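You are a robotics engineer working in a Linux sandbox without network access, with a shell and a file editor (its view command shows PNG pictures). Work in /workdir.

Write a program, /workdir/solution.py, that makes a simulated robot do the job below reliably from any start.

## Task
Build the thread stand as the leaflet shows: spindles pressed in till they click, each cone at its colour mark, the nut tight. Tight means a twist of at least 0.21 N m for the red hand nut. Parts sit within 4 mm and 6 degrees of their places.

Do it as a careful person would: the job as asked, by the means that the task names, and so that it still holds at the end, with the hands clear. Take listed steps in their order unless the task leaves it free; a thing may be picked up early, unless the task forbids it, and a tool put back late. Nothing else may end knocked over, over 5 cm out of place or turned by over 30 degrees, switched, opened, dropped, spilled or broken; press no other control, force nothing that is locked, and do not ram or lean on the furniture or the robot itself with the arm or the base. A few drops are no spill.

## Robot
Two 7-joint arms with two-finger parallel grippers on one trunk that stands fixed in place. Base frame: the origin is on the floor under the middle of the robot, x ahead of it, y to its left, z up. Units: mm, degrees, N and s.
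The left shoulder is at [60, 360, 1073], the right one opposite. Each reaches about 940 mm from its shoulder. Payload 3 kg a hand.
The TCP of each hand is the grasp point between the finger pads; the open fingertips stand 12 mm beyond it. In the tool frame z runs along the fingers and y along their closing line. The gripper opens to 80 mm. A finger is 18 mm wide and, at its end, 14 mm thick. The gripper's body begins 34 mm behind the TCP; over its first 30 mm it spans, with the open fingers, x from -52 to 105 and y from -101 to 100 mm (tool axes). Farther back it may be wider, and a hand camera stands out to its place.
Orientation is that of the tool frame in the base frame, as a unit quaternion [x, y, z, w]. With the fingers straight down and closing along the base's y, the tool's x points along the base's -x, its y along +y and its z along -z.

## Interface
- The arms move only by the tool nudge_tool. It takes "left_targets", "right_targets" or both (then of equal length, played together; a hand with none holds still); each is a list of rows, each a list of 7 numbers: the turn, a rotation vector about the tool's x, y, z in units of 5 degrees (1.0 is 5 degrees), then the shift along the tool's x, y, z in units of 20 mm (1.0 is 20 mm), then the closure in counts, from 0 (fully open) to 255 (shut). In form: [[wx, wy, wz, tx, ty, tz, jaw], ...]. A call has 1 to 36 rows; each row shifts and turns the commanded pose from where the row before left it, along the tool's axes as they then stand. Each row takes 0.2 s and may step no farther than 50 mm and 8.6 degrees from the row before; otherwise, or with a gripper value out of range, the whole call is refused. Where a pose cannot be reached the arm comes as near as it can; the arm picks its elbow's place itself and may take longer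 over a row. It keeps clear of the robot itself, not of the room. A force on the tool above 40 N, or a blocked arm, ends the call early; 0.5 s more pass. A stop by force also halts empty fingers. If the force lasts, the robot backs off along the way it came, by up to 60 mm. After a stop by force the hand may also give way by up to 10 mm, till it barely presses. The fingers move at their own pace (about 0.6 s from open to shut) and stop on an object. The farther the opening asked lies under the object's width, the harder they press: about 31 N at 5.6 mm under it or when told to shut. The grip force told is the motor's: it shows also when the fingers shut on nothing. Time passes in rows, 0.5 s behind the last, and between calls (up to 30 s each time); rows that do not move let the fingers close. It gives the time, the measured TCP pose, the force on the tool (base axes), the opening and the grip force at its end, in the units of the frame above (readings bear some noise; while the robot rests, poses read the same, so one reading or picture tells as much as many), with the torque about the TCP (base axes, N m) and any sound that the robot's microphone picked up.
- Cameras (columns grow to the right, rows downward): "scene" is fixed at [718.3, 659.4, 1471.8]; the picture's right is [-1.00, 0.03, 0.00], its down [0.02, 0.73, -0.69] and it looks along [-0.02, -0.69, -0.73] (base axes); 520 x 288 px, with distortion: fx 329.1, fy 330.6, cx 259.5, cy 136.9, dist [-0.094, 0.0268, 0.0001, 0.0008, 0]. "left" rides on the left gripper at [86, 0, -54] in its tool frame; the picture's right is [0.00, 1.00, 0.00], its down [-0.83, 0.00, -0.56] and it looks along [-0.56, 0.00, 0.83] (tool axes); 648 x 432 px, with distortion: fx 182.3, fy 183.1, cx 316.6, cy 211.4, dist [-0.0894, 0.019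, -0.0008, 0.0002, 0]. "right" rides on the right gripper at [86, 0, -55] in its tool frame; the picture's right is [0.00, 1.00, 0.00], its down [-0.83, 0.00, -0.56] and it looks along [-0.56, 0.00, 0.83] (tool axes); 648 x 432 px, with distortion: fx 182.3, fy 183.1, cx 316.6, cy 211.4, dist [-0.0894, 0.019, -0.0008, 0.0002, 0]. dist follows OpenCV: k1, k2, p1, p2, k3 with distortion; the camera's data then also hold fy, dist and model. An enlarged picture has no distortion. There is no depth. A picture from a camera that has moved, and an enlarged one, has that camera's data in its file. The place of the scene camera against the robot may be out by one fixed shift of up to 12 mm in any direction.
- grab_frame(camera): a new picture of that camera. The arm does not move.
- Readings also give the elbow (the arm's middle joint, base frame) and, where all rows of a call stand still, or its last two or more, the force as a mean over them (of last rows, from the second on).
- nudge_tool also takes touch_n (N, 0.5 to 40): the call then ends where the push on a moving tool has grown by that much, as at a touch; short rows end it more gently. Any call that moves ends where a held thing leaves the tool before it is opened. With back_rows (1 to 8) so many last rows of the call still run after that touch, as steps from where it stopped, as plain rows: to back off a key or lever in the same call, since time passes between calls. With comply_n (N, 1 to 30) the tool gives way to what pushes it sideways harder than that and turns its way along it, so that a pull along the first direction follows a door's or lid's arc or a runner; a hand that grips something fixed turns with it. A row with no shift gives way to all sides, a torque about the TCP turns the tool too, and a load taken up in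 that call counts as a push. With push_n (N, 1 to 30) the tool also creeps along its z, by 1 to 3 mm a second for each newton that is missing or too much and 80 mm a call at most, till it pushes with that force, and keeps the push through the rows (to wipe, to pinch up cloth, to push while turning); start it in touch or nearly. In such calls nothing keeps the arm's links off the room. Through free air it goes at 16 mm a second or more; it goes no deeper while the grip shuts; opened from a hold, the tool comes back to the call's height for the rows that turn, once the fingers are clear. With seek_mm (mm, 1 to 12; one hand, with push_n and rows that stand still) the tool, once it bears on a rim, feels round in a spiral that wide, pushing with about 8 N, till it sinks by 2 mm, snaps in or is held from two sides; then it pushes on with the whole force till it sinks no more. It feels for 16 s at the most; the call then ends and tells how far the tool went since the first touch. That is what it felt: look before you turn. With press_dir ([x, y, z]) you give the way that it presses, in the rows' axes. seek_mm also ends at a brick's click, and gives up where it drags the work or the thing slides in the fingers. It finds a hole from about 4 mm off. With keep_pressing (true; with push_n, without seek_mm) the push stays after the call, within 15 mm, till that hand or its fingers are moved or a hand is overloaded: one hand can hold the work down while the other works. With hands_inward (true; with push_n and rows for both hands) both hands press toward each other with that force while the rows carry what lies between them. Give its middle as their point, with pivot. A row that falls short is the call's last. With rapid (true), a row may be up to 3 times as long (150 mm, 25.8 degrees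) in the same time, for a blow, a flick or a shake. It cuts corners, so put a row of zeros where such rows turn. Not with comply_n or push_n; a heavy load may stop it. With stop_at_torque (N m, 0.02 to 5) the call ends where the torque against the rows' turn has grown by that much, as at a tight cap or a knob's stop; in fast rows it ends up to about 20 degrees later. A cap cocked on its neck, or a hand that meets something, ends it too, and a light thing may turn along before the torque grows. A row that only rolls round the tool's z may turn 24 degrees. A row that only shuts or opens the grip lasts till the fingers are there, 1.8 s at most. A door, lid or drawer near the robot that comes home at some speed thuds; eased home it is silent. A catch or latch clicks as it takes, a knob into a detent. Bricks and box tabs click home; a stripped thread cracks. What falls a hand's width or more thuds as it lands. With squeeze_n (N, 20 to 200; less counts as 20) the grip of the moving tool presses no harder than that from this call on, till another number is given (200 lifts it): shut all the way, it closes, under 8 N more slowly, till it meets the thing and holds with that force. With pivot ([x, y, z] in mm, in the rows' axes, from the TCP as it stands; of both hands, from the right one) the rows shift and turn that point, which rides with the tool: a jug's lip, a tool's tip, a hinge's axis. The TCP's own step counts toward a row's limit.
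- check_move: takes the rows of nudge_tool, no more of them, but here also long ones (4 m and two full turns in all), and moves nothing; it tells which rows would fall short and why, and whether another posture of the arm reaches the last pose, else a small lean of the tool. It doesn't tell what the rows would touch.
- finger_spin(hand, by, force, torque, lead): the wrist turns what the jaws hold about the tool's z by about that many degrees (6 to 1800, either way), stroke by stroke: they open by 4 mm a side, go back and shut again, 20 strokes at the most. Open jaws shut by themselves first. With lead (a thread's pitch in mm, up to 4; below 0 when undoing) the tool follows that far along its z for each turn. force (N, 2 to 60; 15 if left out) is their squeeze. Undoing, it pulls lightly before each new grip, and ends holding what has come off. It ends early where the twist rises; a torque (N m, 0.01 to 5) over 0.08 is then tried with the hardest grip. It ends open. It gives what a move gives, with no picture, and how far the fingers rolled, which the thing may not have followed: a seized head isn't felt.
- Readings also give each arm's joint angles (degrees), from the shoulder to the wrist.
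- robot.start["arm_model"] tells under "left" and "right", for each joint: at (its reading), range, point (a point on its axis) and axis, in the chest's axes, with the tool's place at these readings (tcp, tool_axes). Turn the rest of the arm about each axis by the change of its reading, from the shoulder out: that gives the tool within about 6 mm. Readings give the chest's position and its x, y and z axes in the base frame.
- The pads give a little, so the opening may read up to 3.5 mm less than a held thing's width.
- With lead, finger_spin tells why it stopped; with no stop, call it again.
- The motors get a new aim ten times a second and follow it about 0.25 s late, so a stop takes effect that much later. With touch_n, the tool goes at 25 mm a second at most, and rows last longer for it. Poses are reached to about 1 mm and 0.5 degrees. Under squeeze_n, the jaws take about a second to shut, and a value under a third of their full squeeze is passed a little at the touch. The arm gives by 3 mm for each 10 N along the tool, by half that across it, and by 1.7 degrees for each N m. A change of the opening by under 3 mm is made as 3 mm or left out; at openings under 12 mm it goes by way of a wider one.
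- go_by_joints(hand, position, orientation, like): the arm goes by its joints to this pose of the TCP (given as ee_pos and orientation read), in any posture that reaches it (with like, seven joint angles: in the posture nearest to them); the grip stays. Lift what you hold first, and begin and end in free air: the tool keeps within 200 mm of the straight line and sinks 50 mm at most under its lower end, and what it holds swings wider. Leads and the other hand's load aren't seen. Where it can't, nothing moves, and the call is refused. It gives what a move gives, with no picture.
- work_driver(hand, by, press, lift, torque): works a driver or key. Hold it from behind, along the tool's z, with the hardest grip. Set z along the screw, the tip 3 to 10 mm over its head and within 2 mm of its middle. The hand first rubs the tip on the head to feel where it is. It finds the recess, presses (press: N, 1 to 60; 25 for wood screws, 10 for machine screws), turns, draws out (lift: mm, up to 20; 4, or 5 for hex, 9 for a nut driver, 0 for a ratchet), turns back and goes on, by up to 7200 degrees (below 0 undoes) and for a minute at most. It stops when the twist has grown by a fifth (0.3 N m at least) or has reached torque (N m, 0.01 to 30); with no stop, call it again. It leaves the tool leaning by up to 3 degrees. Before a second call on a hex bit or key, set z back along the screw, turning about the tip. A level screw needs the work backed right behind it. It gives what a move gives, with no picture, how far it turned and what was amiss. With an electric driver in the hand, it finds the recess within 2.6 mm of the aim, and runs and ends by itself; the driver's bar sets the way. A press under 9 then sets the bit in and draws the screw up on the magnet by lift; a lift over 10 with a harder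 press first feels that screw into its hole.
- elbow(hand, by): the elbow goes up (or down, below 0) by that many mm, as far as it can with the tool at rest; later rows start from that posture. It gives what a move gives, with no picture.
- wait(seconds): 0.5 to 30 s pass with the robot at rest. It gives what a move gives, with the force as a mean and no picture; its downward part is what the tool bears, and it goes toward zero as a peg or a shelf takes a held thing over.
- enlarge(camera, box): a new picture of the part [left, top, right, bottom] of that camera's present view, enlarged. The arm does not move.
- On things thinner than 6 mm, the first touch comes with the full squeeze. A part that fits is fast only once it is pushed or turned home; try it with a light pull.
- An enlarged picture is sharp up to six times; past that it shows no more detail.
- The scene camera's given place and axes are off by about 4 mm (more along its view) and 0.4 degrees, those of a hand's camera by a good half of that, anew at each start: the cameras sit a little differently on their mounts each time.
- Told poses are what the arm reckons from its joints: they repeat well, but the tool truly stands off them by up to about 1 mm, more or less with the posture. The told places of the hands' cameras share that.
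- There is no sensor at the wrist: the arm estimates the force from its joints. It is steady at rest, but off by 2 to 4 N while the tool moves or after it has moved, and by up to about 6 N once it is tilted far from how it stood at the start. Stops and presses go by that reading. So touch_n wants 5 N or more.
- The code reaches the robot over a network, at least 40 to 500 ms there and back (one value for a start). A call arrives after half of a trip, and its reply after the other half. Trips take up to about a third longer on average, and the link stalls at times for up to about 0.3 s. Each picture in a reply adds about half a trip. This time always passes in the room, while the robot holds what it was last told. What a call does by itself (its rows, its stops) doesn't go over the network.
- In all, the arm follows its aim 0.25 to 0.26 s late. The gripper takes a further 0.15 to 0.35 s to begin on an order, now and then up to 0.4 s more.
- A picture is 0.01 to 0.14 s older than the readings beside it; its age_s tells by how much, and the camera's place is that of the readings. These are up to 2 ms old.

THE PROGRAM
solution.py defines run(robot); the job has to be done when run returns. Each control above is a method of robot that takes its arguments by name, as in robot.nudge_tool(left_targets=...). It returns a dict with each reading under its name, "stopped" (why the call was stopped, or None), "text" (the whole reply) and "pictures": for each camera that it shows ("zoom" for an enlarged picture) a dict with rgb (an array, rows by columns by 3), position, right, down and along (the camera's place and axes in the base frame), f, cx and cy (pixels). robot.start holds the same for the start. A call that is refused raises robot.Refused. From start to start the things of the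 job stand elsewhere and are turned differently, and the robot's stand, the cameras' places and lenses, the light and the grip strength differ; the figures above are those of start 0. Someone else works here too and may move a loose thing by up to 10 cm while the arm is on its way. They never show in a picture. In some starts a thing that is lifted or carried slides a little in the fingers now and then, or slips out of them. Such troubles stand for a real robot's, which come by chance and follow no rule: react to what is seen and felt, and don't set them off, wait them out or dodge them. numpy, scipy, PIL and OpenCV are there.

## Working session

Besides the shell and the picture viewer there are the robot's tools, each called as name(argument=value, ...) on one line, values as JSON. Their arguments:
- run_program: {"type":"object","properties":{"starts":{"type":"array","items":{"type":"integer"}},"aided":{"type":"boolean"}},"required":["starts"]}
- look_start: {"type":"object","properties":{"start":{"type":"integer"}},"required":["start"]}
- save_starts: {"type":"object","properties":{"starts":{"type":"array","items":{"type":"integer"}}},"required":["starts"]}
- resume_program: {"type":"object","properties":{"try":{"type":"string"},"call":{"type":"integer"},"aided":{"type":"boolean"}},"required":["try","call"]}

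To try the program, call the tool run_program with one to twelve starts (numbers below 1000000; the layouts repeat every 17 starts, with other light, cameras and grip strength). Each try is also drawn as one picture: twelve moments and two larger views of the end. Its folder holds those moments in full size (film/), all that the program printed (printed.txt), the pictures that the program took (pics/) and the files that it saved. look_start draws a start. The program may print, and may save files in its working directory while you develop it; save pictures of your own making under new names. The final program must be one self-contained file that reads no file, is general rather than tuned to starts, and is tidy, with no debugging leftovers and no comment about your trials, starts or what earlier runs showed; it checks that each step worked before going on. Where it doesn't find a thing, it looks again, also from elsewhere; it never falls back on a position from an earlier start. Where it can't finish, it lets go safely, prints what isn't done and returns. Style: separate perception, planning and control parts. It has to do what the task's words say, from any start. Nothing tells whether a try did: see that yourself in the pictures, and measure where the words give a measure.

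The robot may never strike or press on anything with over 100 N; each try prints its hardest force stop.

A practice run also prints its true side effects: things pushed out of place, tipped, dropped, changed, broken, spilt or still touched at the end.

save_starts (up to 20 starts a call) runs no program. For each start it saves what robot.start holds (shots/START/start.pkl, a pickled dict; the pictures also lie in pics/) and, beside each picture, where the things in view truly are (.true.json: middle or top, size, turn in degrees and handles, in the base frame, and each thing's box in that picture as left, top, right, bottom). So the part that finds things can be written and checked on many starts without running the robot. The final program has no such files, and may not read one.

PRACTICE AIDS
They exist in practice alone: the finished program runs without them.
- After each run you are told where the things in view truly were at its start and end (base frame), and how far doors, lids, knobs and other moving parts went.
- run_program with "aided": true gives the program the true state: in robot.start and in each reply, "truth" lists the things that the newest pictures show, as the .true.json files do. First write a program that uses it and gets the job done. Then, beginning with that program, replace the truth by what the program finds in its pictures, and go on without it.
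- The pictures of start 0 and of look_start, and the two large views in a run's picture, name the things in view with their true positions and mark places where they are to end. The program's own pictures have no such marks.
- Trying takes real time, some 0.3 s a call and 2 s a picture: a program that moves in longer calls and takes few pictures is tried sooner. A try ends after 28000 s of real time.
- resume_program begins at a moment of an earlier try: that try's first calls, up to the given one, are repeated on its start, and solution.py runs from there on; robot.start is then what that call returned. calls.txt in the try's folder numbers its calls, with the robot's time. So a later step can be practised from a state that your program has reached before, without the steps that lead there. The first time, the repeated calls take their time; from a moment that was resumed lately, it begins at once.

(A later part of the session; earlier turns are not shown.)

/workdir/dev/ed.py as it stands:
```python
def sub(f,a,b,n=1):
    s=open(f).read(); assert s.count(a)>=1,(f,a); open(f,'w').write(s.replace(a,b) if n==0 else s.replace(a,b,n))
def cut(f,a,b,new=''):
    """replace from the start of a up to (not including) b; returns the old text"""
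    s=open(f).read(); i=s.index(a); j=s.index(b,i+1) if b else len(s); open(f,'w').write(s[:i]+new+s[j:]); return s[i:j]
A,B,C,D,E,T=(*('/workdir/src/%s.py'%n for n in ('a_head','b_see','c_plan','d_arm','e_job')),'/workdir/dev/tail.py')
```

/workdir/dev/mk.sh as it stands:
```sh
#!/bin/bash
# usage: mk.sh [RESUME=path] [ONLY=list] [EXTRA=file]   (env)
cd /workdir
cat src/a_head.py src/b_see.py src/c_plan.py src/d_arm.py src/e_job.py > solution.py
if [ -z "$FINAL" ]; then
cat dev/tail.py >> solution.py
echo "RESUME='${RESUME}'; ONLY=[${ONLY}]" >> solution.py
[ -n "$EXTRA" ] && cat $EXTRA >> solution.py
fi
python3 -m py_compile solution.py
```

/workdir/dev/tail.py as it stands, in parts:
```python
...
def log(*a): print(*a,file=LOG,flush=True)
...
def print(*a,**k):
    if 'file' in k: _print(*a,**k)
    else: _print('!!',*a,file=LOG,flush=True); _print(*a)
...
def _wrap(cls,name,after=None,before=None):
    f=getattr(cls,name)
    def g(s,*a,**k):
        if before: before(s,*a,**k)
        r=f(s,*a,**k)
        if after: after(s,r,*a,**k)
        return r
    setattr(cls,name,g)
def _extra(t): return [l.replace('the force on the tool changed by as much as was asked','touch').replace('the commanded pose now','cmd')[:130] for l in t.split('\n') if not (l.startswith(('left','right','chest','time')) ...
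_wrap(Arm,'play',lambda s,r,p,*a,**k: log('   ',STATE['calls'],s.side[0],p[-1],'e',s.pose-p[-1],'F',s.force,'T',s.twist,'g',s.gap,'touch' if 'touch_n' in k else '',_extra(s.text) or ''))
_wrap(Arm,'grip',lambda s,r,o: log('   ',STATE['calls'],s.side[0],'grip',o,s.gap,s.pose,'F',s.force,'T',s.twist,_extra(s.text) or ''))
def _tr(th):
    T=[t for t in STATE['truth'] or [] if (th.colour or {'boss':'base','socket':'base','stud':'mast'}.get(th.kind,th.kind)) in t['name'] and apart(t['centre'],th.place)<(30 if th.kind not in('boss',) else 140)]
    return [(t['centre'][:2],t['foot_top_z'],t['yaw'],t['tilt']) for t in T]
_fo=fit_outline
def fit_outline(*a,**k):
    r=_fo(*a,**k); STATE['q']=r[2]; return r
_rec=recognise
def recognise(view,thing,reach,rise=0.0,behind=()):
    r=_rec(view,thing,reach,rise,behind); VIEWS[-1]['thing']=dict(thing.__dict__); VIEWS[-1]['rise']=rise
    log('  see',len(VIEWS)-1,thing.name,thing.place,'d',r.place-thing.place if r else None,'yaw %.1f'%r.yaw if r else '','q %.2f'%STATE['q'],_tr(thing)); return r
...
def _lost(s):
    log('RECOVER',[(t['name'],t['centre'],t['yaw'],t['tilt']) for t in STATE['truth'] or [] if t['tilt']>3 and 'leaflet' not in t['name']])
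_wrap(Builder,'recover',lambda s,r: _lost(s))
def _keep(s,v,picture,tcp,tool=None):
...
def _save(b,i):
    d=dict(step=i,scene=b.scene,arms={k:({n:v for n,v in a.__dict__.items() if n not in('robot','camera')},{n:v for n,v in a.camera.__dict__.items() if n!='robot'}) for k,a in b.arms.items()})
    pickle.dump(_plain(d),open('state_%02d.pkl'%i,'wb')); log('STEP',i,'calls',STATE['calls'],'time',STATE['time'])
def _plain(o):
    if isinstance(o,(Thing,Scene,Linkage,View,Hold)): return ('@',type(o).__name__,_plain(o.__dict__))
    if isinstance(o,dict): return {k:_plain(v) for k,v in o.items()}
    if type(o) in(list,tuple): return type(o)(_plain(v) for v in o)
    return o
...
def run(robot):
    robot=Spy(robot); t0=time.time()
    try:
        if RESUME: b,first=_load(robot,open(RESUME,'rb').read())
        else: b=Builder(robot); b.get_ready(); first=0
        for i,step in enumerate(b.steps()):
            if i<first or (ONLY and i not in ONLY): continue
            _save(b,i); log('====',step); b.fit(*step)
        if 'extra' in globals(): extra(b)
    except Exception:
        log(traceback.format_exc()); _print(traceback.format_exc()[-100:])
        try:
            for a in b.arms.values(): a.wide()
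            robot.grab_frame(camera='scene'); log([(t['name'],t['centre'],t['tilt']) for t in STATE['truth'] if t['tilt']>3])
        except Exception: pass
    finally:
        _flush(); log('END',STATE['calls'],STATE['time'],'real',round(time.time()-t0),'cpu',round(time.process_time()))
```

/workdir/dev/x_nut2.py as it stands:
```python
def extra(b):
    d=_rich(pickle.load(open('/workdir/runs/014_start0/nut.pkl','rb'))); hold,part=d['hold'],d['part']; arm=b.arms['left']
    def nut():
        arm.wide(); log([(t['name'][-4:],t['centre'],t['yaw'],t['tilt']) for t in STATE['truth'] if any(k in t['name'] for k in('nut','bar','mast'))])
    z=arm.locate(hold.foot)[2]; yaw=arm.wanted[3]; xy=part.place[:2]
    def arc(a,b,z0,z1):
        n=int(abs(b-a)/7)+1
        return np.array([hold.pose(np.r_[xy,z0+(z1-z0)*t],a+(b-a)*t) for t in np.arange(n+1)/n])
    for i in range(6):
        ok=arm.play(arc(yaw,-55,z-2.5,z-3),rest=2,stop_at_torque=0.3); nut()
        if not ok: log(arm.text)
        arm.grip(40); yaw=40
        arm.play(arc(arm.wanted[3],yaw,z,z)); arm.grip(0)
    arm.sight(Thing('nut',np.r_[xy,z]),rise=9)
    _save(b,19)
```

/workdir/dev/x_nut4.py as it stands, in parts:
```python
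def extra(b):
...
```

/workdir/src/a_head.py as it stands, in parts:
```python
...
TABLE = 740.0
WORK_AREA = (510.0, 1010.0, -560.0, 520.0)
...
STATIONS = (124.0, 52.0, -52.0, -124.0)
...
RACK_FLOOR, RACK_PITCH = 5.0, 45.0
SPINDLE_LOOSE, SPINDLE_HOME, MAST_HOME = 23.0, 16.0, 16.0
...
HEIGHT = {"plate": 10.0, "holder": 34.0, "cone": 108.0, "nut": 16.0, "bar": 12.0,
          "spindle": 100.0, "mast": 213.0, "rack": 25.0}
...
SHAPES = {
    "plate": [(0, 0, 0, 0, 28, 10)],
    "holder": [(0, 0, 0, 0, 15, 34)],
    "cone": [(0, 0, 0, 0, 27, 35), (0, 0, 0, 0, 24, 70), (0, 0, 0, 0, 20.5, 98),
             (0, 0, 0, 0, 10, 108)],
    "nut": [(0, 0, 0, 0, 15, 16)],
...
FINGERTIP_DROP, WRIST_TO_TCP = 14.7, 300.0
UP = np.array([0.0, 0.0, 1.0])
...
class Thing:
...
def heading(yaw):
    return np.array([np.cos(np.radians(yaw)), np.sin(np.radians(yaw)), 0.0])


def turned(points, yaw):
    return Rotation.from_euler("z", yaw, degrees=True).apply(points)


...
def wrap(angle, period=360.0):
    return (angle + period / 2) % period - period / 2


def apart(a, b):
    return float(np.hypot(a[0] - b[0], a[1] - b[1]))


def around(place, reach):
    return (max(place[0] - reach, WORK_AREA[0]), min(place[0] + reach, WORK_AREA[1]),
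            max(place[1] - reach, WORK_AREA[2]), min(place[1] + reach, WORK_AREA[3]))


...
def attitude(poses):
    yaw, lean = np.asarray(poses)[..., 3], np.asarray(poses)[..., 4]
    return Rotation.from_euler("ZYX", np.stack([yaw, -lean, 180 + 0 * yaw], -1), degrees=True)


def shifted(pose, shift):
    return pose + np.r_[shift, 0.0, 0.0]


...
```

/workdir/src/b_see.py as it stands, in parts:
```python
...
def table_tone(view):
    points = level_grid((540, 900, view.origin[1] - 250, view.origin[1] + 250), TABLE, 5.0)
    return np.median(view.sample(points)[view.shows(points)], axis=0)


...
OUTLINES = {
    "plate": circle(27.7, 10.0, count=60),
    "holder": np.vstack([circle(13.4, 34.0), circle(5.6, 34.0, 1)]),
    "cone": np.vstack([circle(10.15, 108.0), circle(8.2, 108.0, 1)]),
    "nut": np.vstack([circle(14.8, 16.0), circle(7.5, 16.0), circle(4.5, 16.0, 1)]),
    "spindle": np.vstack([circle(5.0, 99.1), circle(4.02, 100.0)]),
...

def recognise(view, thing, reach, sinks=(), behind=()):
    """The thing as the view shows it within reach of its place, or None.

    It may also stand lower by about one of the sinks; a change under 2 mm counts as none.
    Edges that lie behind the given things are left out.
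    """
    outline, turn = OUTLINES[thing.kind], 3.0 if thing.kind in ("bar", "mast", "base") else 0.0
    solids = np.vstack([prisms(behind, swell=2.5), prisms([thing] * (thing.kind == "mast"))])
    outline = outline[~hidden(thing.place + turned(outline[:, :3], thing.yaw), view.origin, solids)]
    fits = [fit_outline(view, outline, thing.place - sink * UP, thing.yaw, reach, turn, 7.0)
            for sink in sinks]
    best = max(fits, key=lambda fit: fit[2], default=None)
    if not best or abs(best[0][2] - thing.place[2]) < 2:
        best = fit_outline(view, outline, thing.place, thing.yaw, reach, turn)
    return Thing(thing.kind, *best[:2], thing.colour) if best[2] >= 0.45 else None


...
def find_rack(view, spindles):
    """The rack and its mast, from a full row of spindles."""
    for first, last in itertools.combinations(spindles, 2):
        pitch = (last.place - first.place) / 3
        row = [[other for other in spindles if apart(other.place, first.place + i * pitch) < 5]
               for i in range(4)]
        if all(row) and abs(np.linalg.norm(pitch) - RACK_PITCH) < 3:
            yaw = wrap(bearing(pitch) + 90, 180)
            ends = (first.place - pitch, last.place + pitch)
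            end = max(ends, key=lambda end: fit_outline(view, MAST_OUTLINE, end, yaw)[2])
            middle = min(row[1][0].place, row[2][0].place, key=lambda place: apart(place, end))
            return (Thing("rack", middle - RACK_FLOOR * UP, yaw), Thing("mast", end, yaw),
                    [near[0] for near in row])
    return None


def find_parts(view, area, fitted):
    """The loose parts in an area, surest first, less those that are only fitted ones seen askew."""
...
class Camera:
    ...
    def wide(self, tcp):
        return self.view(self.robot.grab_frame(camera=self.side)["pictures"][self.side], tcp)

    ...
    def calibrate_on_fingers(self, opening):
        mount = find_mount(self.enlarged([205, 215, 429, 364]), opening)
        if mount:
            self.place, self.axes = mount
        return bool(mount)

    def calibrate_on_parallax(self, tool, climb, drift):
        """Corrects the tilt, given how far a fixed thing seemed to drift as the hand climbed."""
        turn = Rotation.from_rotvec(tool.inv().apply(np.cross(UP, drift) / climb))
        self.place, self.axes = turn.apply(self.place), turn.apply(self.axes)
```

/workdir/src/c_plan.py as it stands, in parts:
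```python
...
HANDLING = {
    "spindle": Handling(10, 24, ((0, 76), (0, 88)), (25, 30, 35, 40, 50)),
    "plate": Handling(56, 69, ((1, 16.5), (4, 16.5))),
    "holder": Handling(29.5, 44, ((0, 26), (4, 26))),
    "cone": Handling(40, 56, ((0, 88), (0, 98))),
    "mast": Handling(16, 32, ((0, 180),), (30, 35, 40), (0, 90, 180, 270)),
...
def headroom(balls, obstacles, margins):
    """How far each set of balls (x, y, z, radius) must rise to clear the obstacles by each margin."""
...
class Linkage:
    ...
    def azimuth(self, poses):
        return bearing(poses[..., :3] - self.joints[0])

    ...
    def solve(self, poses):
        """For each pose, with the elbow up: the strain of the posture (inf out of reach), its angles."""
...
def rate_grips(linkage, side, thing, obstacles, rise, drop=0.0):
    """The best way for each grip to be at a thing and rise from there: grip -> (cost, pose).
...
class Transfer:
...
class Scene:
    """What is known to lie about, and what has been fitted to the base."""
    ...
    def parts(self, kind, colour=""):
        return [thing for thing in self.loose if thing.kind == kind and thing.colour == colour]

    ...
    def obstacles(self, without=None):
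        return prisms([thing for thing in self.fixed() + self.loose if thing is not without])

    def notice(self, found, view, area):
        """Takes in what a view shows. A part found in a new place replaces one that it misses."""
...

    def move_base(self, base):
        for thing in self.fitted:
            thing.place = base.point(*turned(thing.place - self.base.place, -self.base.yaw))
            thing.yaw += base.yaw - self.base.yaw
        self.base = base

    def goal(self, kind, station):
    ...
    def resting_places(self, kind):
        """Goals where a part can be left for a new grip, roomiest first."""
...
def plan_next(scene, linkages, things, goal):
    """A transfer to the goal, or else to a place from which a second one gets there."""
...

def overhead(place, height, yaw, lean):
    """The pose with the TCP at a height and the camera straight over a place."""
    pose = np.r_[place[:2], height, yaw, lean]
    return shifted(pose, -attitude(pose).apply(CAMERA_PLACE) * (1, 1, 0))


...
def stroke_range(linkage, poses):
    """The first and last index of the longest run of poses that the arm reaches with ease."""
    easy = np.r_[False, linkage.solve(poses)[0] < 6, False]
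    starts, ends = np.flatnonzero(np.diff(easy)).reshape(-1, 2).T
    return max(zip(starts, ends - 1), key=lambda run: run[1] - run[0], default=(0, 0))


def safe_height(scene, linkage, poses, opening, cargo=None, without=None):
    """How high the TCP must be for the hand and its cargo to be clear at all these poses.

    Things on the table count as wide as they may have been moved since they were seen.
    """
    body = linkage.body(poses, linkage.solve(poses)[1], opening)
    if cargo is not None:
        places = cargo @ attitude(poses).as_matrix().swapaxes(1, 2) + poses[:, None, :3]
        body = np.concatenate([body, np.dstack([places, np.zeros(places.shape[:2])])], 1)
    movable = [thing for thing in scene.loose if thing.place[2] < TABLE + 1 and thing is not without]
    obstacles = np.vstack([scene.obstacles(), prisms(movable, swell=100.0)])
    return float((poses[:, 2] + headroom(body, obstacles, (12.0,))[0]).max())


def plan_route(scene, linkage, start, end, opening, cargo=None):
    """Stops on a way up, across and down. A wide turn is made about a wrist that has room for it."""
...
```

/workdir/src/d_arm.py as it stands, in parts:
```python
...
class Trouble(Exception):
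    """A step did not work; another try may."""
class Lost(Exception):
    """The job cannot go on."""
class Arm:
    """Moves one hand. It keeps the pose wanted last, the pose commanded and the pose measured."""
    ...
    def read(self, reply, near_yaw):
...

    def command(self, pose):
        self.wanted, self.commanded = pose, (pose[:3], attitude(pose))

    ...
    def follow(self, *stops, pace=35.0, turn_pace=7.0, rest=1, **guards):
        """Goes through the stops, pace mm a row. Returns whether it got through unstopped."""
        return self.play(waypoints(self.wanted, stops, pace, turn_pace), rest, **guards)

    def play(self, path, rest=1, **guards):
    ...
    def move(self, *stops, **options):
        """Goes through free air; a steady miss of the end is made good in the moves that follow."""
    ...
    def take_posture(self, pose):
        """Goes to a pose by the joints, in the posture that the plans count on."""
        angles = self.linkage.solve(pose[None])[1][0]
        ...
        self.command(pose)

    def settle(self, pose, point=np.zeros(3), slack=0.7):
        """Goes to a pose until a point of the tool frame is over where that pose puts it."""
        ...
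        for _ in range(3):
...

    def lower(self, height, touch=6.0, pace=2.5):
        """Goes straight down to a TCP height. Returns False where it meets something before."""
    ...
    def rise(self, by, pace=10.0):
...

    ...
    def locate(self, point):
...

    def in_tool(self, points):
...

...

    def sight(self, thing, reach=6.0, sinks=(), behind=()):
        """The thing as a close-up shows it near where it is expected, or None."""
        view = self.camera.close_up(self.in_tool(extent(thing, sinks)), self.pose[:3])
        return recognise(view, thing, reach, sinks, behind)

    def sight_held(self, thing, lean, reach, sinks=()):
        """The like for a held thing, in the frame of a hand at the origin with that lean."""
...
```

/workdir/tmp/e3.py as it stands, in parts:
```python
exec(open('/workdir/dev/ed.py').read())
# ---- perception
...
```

```bash
cd /workdir && cat > src/e_job.py <<'E'
@dataclass
class Hold:
    """A part in the fingers: its foot in the tool frame, and the grip's lean and turn against it."""
    thing: Thing
    grip: Grip
    foot: np.ndarray
    lean: float
    turn: float

    def pose(self, place, yaw):
        pose = np.r_[place, yaw, self.lean]
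        return shifted(pose, -attitude(pose).apply(self.foot))

    def footprint(self):
        """Points over the part's underside, in the tool frame."""
        _, _, length, width, radius, _ = SHAPES[self.thing.kind][0]
        spans = [np.linspace(-half, half, int(half / 7) + 2) for half in (length + radius, width + radius)]
        points = turned(list(itertools.product(*spans, [0.0])), self.turn)
        return self.foot + attitude((0, 0, 0, 0, self.lean)).inv().apply(points)


PARK = (700.0, 480.0, 1050.0, 20.0, 20.0)
LOOKOUTS = ((690.0, 230.0, 1010.0, 0.0, 25.0), (800.0, 330.0, 1020.0, 0.0, 35.0),
            (680.0, 30.0, 1020.0, -10.0, 30.0), (660.0, 400.0, 1020.0, 10.0, 10.0))
PROBES = (((0, 0), (0, 0)), ((0, 0), (1.3, 0), (-1.3, 0), (0, 1.3), (0, -1.3)),
          ((0, 0), (2.6, 0), (-2.6, 0), (1.3, 1.3), (-1.3, -1.3), (1.3, -1.3), (-1.3, 1.3)))
TRIES = 8


class Builder:
    """Does the steps of the leaflet, checking each and trying again where one fails."""

    def __init__(self, robot):
        self.robot, self.scene = robot, Scene()
        self.arms = {side: Arm(robot, side) for side in ("left", "right")}
        self.linkages = {side: arm.linkage for side, arm in self.arms.items()}

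    # -------------------------------------------------------------- getting about
    def travel(self, arm, pose):
        cargo = arm.hold.footprint() if arm.hold else None
        width = HANDLING[arm.hold.thing.kind].width if arm.hold else arm.opening
        route = plan_route(self.scene, arm.linkage, arm.pose, pose, width, cargo)
        arm.move(*route, pace=25.0 if arm.hold else 40.0, turn_pace=6.0 if arm.hold else 7.5)

    def park(self, arm):
        if np.abs(arm.wanted - arm.own(PARK)).max() > 1:
            self.travel(arm, arm.own(PARK))

    def use(self, side):
        """The arm of this side with its elbow up, once the other is out of its way."""
        arm = self.arms[side]
        self.park(self.arms["right" if side == "left" else "left"])
        if abs(arm.joints[2]) > 70 and not arm.hold:
            arm.follow(np.r_[arm.pose[:2], 1100.0, arm.pose[3:]])
            arm.take_posture(shifted(arm.own(LOOKOUTS[0]), 90 * UP))
        return arm

    # -------------------------------------------------------------- looking
    def spindles(self, seen):
        return [thing for thing in self.scene.fitted if thing.kind == "spindle" != seen.kind]

    def survey(self, arm, area=WORK_AREA):
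        view = arm.wide()
        self.scene.notice(find_parts(view, area, self.scene.fitted), view, area)
        return view

    def look_at(self, arm, place, height, reach=150.0):
        self.travel(arm, overhead(place, height, arm.linkage.azimuth(place), 35.0))
        return self.survey(arm, around(place, reach))

    def look_around(self):
        """Yields views of the table from one place after another."""
        for lookout, side in itertools.product(LOOKOUTS, self.arms):
            arm = self.use(side)
            self.travel(arm, arm.own(lookout))
            yield self.survey(arm)

    def get_ready(self):
        """Turns the hands, calibrates their cameras and finds the base and the parts."""
        for arm in self.arms.values():
            arm.move(arm.own((640.0, 260.0, 1030.0, 90.0, 0.0)), arm.own(LOOKOUTS[0]), rest=2)
        for arm in self.arms.values():
            arm.camera.calibrate_on_fingers(80.0)
            arm.camera.wood = table_tone(arm.wide())
        self.locate_base([self.survey(arm) for arm in self.arms.values()])
        self.locate_rack()
        for side in self.arms:
            self.calibrate(self.use(side))

    def locate_base(self, views):
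        found = next(filter(None, map(find_base, itertools.chain(views, self.look_around()))), None)
        if not found:
            raise Lost("the base is nowhere to be seen")
        self.scene.move_base(*found)

    def locate_rack(self):
        scene = self.scene
        for _ in itertools.chain([None], self.look_around()):
            if scene.parts("spindle"):
                middle = np.median([spindle.place for spindle in scene.parts("spindle")], axis=0)
                view = self.look_at(self.use("left" if middle[1] > 0 else "right"), middle, 1030.0)
                found = find_rack(view, scene.parts("spindle"))
                if found:
                    return scene.set_rack(*found)
        raise Lost("the rack of spindles is nowhere to be seen")

    def calibrate(self, arm):
        """Sights the mast's socket from two heights, which gives the camera's tilt and the base's place."""
        socket, sightings = self.scene.goal("mast", 0.0).guide, []
        for height in (TABLE + 260.0, TABLE + 90.0):
            self.travel(arm, overhead(socket.place, height, arm.linkage.azimuth(socket.place), 35.0))
            sightings.append((arm.sight(socket), arm.pose[2]))
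        (far, top), (near, bottom) = sightings
        if far and near:
            arm.camera.calibrate_on_parallax(arm.rotation, top - bottom, far.place - near.place)
            self.scene.base.place = self.scene.base.place + near.place - socket.place

    # -------------------------------------------------------------- taking and putting
    def pick(self, arm, transfer):
        thing, grip, yaw = transfer.thing, transfer.grip, transfer.pick[3]
        scene, handling = self.scene, HANDLING[thing.kind]
        arm.grip(handling.opening)
        hover = transfer.pick.copy()
        hover[2] = thing.place[2] + HEIGHT[thing.kind] + FINGERTIP_DROP + 14
        hover[2] = safe_height(scene, arm.linkage, hover[None], arm.opening, without=thing)
        self.travel(arm, hover)
        self.survey(arm, around(thing.place, 170))
        seen = thing in scene.loose and arm.sight(thing)
        if not seen:
            scene.loose = [other for other in scene.loose if other is not thing]
            raise Trouble(f"the {thing.name} is no longer where it was")
        if handling.faces:
            yaw += wrap(seen.yaw - yaw, 90)
        thing.place, thing.yaw = seen.place, seen.yaw
        pose = grip.pose(thing.place, yaw)
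        if not has_room(scene, arm.linkage, pose, thing):
            raise Trouble(f"there is no longer room for the hand at the {thing.name}")
        arm.settle(np.r_[pose[:2], hover[2], pose[3:]])
        self.close_on(arm, thing, grip, pose[2])
        scene.loose.remove(thing)
        arm.rise(45.0 if thing.place[2] > TABLE + 1 else 10.0, pace=6.0)

    def close_on(self, arm, thing, grip, height):
        """Goes down round a thing to a TCP height and takes hold of it."""
        handling, start = HANDLING[thing.kind], arm.pose[2]
        arm.lower(height, touch=8.0, pace=5.0)
        if arm.pose[2] > height + 2.5:
            arm.rise(start - arm.pose[2])
            raise Trouble(f"the hand met something on its way down to the {thing.name}")
        hold = Hold(thing, grip, arm.in_tool(thing.place) * (1, 0, 1), arm.pose[4], thing.yaw - arm.wanted[3])
        arm.grip(0.0)
        if abs(arm.gap - handling.width) > 4.5:
            arm.grip(handling.opening)
            arm.rise(start - arm.pose[2])
            raise Trouble(f"the fingers did not close on the {thing.name}")
        arm.hold, arm.clicked = hold, False

    def check_hold(self, arm, to_foot):
        """Measures anew where the part sits in the fingers."""
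        hold = arm.hold
        kind, upright = hold.thing.kind, attitude((0, 0, 0, 0, hold.lean))
        expected = Thing(kind, upright.apply(hold.foot), hold.turn)
        sinks = (0, 12, 24) if HEIGHT[kind] > 50 else (3,)
        foot = (arm.sight_held(expected, hold.lean, 8.0, sinks) or expected).place
        if to_foot and f"{kind} foot" in OUTLINES:
            end = arm.sight_held(Thing(f"{kind} foot", foot), hold.lean, 6.0)
            if end:
                hold.lean -= np.degrees((end.place[0] - foot[0]) / HEIGHT[kind])
                foot = end.place
        hold.foot = upright.inv().apply(foot)

    def aim(self, arm, transfer, closely):
        """Brings the part beside its goal, and measures both the goal and the hold from there."""
        goal, yaw = transfer.goal, transfer.release[3]
        kind, place = goal.thing.kind, goal.thing.place
        aside = (-28, 28 * np.sign(heading(yaw)[1])) if kind == "bar" else (-SHAPES[kind][0][4] - 22, 0)
        beside = np.r_[place[:2], goal.mouth + 14] + turned((*aside, 0), yaw)
        pose = arm.hold.pose(beside, yaw)
        pose[2] = safe_height(self.scene, arm.linkage, pose[None], arm.gap, arm.hold.footprint(), 0.0)
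        self.travel(arm, pose)
        self.check_hold(arm, closely or kind == "mast")
        if goal.guide:
            seen = arm.sight(goal.guide, 9.0)
            if not seen:
                raise Trouble(f"the place for the {kind} is not where it was")
            place[:2] = seen.place[:2]

    def put(self, arm, transfer):
        """Lowers the held part onto its goal, feeling round for it where it does not go in."""
        goal, hold, yaw = transfer.goal, arm.hold, transfer.release[3]
        part = goal.thing
        lowest = transfer.release[2] - transfer.grip.above
        enough = goal.mouth - 2.5 if part.kind == "nut" and goal.guide else lowest + 3

        def pose(height, offset=(0.0, 0.0)):
            return hold.pose(np.r_[part.place[:2] + turned((*offset, 0), yaw)[:2], height], yaw)

        for round_, offsets in enumerate(PROBES):
            self.aim(arm, transfer, round_ > 0)
            arm.move(pose(max(goal.mouth + 12, arm.locate(hold.foot)[2])), rest=0)
            for offset in offsets:
                arm.settle(pose(goal.mouth + 5, offset), hold.foot)
                arm.lower(pose(lowest - 3 * (lowest < part.place[2] + 0.5))[2])
                if arm.locate(hold.foot)[2] < enough:
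                    part.colour = hold.thing.colour
                    return
                arm.rise(goal.mouth + 5 - arm.locate(hold.foot)[2])
        raise Trouble(f"the {part.kind} does not go in")

    def let_go(self, arm, part, clear):
        """Opens the fingers, rises over the height clear, and looks straight down on the part."""
        arm.hold = None
        arm.grip(HANDLING[part.kind].opening)
        height = max(clear, part.place[2] + HEIGHT[part.kind], arm.pose[2] - 20) + FINGERTIP_DROP + 14
        stops = np.array([arm.wanted, overhead(part.place, height, *arm.wanted[3:])])
        stops[:, 2] = height
        stops[:, 2] = safe_height(self.scene, arm.linkage, stops, arm.opening)
        arm.move(*stops, pace=14.0)
        return arm.sight(part, 6.0, (0, -12, -24), self.spindles(part))

    def press_home(self, arm):
        """Pushes the held spindle down, a little harder each time, until it clicks."""
        start, pose = arm.pose, arm.wanted
        while not arm.clicked and arm.force[2] < 32 and pose[2] > start[2] - 40:
            pose = shifted(pose, np.r_[0.6 * (start - arm.pose)[:2], -3.0])
            arm.follow(pose, pace=1.5)
        arm.follow(np.r_[start[:2], arm.pose[2], arm.wanted[3:]], pace=4.0)
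        if not arm.clicked:
            raise Trouble("the spindle did not click")

    def tighten(self, arm, nut):
        """Turns the nut down stroke by stroke till the pads slip on it."""
        hold, axis = arm.hold, self.scene.goal("nut", 0.0).thing.place
        yaws = arm.pose[3] + np.arange(-100, 101, 5.0)
        first, last = stroke_range(arm.linkage, np.array([hold.pose(axis + 8 * UP, yaw) for yaw in yaws]))
        height, turns, twists = arm.locate(hold.foot)[2] - axis[2], 0.0, []
        while True:
            stroke = np.linspace(arm.wanted[3], yaws[first], int((arm.wanted[3] - yaws[first]) / 8) + 2)
            place = axis + (height - 2.5 * (turns < 1.4)) * UP
            if not arm.play(np.array([hold.pose(place, yaw) for yaw in stroke]), rest=2):
                raise Trouble("the nut could not be turned")
            loaded = arm.twist
            arm.grip(42.0)
            twists.append(loaded - arm.twist)
            turns += (stroke[0] - stroke[-1]) / 360
            if turns > 7.5:
                print(np.round(twists, 2).tolist())
                return
            height = 3.5 if turns < 1.4 else 1.0
            arm.move(hold.pose(axis + height * UP, yaws[last]), turn_pace=8.4, rest=0)
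            arm.grip(0.0)

    def straighten(self, arm, grip, nut):
        """Turns mast and bar back within the play of the socket, which tightening has taken up."""
        axis, bar = self.scene.goal("nut", 0.0).thing.place, self.scene.goal("bar", 0.0).thing
        for _ in range(3):
            bar.place[:2] = nut.place[:2]
            seen = arm.sight(bar, 4.0, behind=[nut], turn=9.0)
            skew = wrap(seen.yaw - bar.yaw, 180) if seen else 0.0
            if abs(skew) < 1.5 and apart(nut.place, axis) < 2.5:
                return
            nut.place[2] = axis[2]
            pose = grip.pose(nut.place, arm.linkage.azimuth(axis))
            arm.settle(np.r_[pose[:2], arm.wanted[2], pose[3:]])
            self.close_on(arm, nut, grip, pose[2])
            arm.move(arm.hold.pose(axis, pose[3] - np.clip(skew, -5, 5)), pace=1.0, turn_pace=1.0, rest=3)
            nut.place = axis.copy()
            nut = self.let_go(arm, nut, 0.0) or nut

    def deliver(self, arm, transfer, final):
        """Puts the held part at its goal, lets it go and checks that it is there."""
        part, scene = transfer.goal.thing, self.scene
        self.put(arm, transfer)
        if final and part.kind == "spindle":
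            self.press_home(arm)
            part.place[2] = TABLE + SPINDLE_HOME
        if final and part.kind == "nut":
            self.tighten(arm, part)
        seen = self.let_go(arm, part, transfer.goal.mouth)
        if not seen:
            raise Trouble(f"the {part.name} is not where it was put")
        if seen.place[2] > part.place[2] + 8:
            scene.loose.append(seen)
            raise Trouble(f"the {part.name} has not gone all the way down")
        (scene.fitted if final else scene.loose).append(part)
        if final and part.kind == "nut":
            self.straighten(arm, transfer.grip, seen)

    def attempt(self, kind, station, colour):
        """Moves one part, to its seat or on the way there. Returns whether it is seated."""
        scene = self.scene
        if not scene.parts(kind, colour) and not any(scene.parts(kind, colour) for _ in self.look_around()):
            raise Lost(f"the {colour} {kind} is nowhere to be seen")
        goal = scene.goal(kind, station)
        things = scene.parts(kind, colour)
        things = [thing for thing in things if apart(thing.place, goal.thing.place) < 10] or things
        transfer = plan_next(scene, self.linkages, things, goal)
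        if not transfer:
            raise Trouble(f"no hand can bring a {kind} to its place")
        arm = self.use(transfer.grip.side)
        self.pick(arm, transfer)
        self.deliver(arm, transfer, transfer.goal is goal)
        return transfer.goal is goal

    def recover(self, arm):
        """Frees the hand after a mishap and looks at what lies under it now."""
        if arm.hold and arm.gap > HANDLING[arm.hold.thing.kind].width - 6:
            transfer = plan_rest(self.scene, arm.linkage, arm.hold.thing.kind, arm.hold.grip)
            if not transfer:
                raise Lost(f"there is no place to put the {arm.hold.thing.name} down")
            self.deliver(arm, transfer, False)
            self.locate_base([self.look_at(arm, self.scene.base.place, 1030.0)])
        elif arm.hold:
            arm.hold = None
            arm.grip(40.0)
            self.look_at(arm, arm.pose[:3], max(arm.pose[2], 980.0), 300.0)

    def fit(self, kind, station=0.0, colour=""):
        troubled = False
        for _ in range(TRIES):
            try:
                for arm in self.arms.values() if troubled else ():
                    self.recover(arm)
                troubled = False
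                if self.attempt(kind, station, colour):
                    return
            except Trouble as trouble:
                print(f"Trying again: {trouble}.")
                troubled = True
        raise Lost(f"the {colour} {kind} could not be fitted")

    def steps(self):
        cones = sorted(self.scene.marks.items(), key=lambda mark: mark[1])
        return [*((kind, station) for kind in ("spindle", "plate", "holder") for station in STATIONS),
                *(("cone", station, colour) for colour, station in cones),
                ("mast",), ("bar",), ("nut",)]

    def withdraw(self):
        for arm in self.arms.values():
            self.park(arm)


def run(robot):
    builder = Builder(robot)
    builder.get_ready()
    for step in builder.steps():
        builder.fit(*step)
    builder.withdraw()
E
cat > tmp/e4.py <<'E'
exec(open('/workdir/dev/ed.py').read())
sub(C,'''    def move_base(self, base):
''','''    def set_rack(self, rack, parts):
        self.rack, self.slots = rack, [Thing(part.kind, part.place.copy(), part.yaw) for part in parts]
        self.loose = [thing for thing in self.loose if thing.kind != "spindle"] + parts

    def move_base(self, base, marks):
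        if self.base and apart(base.place, self.base.place) < 3 and abs(base.yaw - self.base.yaw) < 1:
            return
''')
sub(C,'''        self.base = base
''','''        self.base, self.marks = base, self.marks or marks
''')
sub(B,'''            return (Thing("rack", middle - RACK_FLOOR * UP, yaw), Thing("mast", end, yaw),
                    [near[0] for near in row])''','''            return (Thing("rack", middle - RACK_FLOOR * UP, yaw),
                    [Thing("mast", end, yaw), *(near[0] for near in row)])''')
sub(B,'"""The rack and its mast, from a full row of spindles."""','"""The rack and the parts in it, from a full row of spindles."""')
sub(C,'''def overhead(''','''def plan_rest(scene, linkage, kind, grip):
    """A transfer of a part that is already held to some resting place, or None."""
    for goal in scene.resting_places(kind):
        releases = rate_grips(linkage, grip.side, goal.thing, scene.obstacles(), 50, goal.drop)
        if grip in releases:
            return Transfer(None, goal, grip, None, releases[grip][1])
    return None


def has_room(scene, linkage, pose, thing):
    """Whether the open hand at a pose is clear of all but the thing that it is to take."""
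    body = linkage.body(pose[None], linkage.solve(pose[None])[1], HANDLING[thing.kind].opening)
    return not headroom(body, scene.obstacles(thing), (0.5,)).any()


def overhead(''')
sub(C,'''def safe_height(scene, linkage, poses, opening, cargo=None, without=None):''','''def safe_height(scene, linkage, poses, opening, cargo=None, doubt=100.0, without=None):''')
sub(C,'''    Things on the table count as wide as they may have been moved since they were seen.''','''    Things on the table count wider by the doubt, as they may have been moved since they were seen.''')
sub(C,'swell=100.0','swell=doubt')
sub(D,'''    def command(self, pose):''','''    def own(self, pose):
        """A pose of the left hand, mirrored if this is the right one."""
        return np.array(pose) * (1, self.outward, 1, self.outward, 1)

    def command(self, pose):''')
sub(D,'''    def sight(self, thing, reach=6.0, sinks=(), behind=()):''','''    def sight(self, thing, reach=6.0, sinks=(), behind=(), turn=3.0):''')
sub(D,'''recognise(view, thing, reach, sinks, behind)''','''recognise(view, thing, reach, sinks, behind, turn)''')
sub(B,'''def recognise(view, thing, reach, sinks=(), behind=()):''','''def recognise(view, thing, reach, sinks=(), behind=(), turn=3.0):''')
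sub(B,'''OUTLINES[thing.kind], 3.0 if thing.kind in ("bar", "mast", "base") else 0.0''','''OUTLINES[thing.kind], turn * (thing.kind in ("bar", "mast"))''')
# harness
sub(T,'''def recognise(view,thing,reach,rise=0.0,behind=()):
    r=_rec(view,thing,reach,rise,behind); VIEWS[-1]['thing']=dict(thing.__dict__); VIEWS[-1]['rise']=rise''','''def recognise(view,thing,reach,rise=(),behind=(),turn=3.0):
    STATE['qs']=[]; r=_rec(view,thing,reach,rise,behind,turn); VIEWS[-1]['thing']=dict(thing.__dict__); VIEWS[-1]['rise']=rise
    if r: STATE['q']=[x[2] for x in STATE['qs'] if x[0] is r.place][0]''')
sub(T,'''r=_fo(*a,**k); STATE['q']=r[2]; return r''','''r=_fo(*a,**k); STATE['q']=r[2]; STATE.setdefault('qs',[]).append(r); return r''')
sub(T,"_wrap(Builder,'recover',lambda s,r: _lost(s))","_wrap(Builder,'recover',lambda s,r,a: _lost(s) if a.side=='right' else 0)\n_wrap(Arm,'take_posture',lambda s,r,p: log('NOTE posture',s.side,s.joints,s.pose-p))\n_read=Arm.read\ndef _rd(s,reply,y): s.text=reply['text']; _read(s,reply,y)\nArm.read=_rd")
sub(T,"'g',s.gap,'touch' if","'g',s.gap,'q%d,%d'%tuple(s.joints[1:3]),'touch' if")
sub(T,"(Thing,Scene,Linkage,View,Hold)","(Thing,Scene,Linkage,View,Hold,Grip)")
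sub(T,"        if 'extra' in globals(): extra(b)","        _save(b,19)\n        if 'extra' in globals(): extra(b)\n        else: b.withdraw(); b.robot.grab_frame(camera='scene'); log('FINAL',[(t['name'],t['centre'],t['yaw'],t['tilt']) for t in STATE['truth'] or [] if re.search('bar|mast|nut|base',t['name'])])")
E
python3 tmp/e4.py && dev/mk.sh && python3 dev/t_plan.py 0 3 9 12
```

```text
0 s:R40/-5,35 s:R35/0,30 s:R25/5,25 s:R35/10,20 p:L20/-45,-15^35 p:R40/-37,0^13 p:R20/4,30^43 p:R25/7,20^33 h:L20/-24,-15^15 h:L20/-33,-20^23 h:R35/39,0^11 h:R25/19,20^14 c:R25/41,20 c:L25/1,-30 c:L20/-6,-20 c:L20/-4,35 m:R30/-8,0 b:L40/83,270b0 28s
3 s:R40/-55,29>>L25/-21,-16 s:R40/0,29 s:R40/5,24 s:R50/15,-16 p:L40/-49,-21^3 p:R40/-31,29^40 p:R20/4,24^43 p:R40/-44,19^6 h:L35/-36,-16^11 h:L35/-21,-6^11 h:R20/-37,24^23 h:R35/33,19^11 c:L40/-9,-31 c:L35/-2,-31 c:L20/-9,-21 c:L20/-3,29 m:R30/-1,-6 b:R40/-84,-276b0 29s
9 s:R40/-5,35 s:R25/0,30 s:R25/0,25 s:R35/5,20 p:L40/-38,-5 p:L40/-42,10^13 p:R20/7,-5^43 p:R40/-52,20^11 h:L35/-36,-15^11 h:R35/38,10^11 h:L35/47,-30^11 h:R35/29,20^11 c:R30/42,20 c:L25/14,-30 c:L20/-14,-20 c:L20/4,45 m:R30/-13,10 b:L35/98,280b0 29s
12 s:R40/0,32 s:R35/0,32 s:R30/5,22 s:R50/10,-18 p:L20/-43,-23^35 p:R25/4,32^33 p:L40/-51,-3^13 p:R40/-33,22^6 h:L20/-26,-23^15 h:R25/29,32^14 h:R20/42,27^23 h:R20/16,17^13 c:L30/-10,-33 c:L20/-3,-28 c:L20/-11,-23 c:L20/-3,32 m:R30/-5,-3 b:L40/90,267b0 37s
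```

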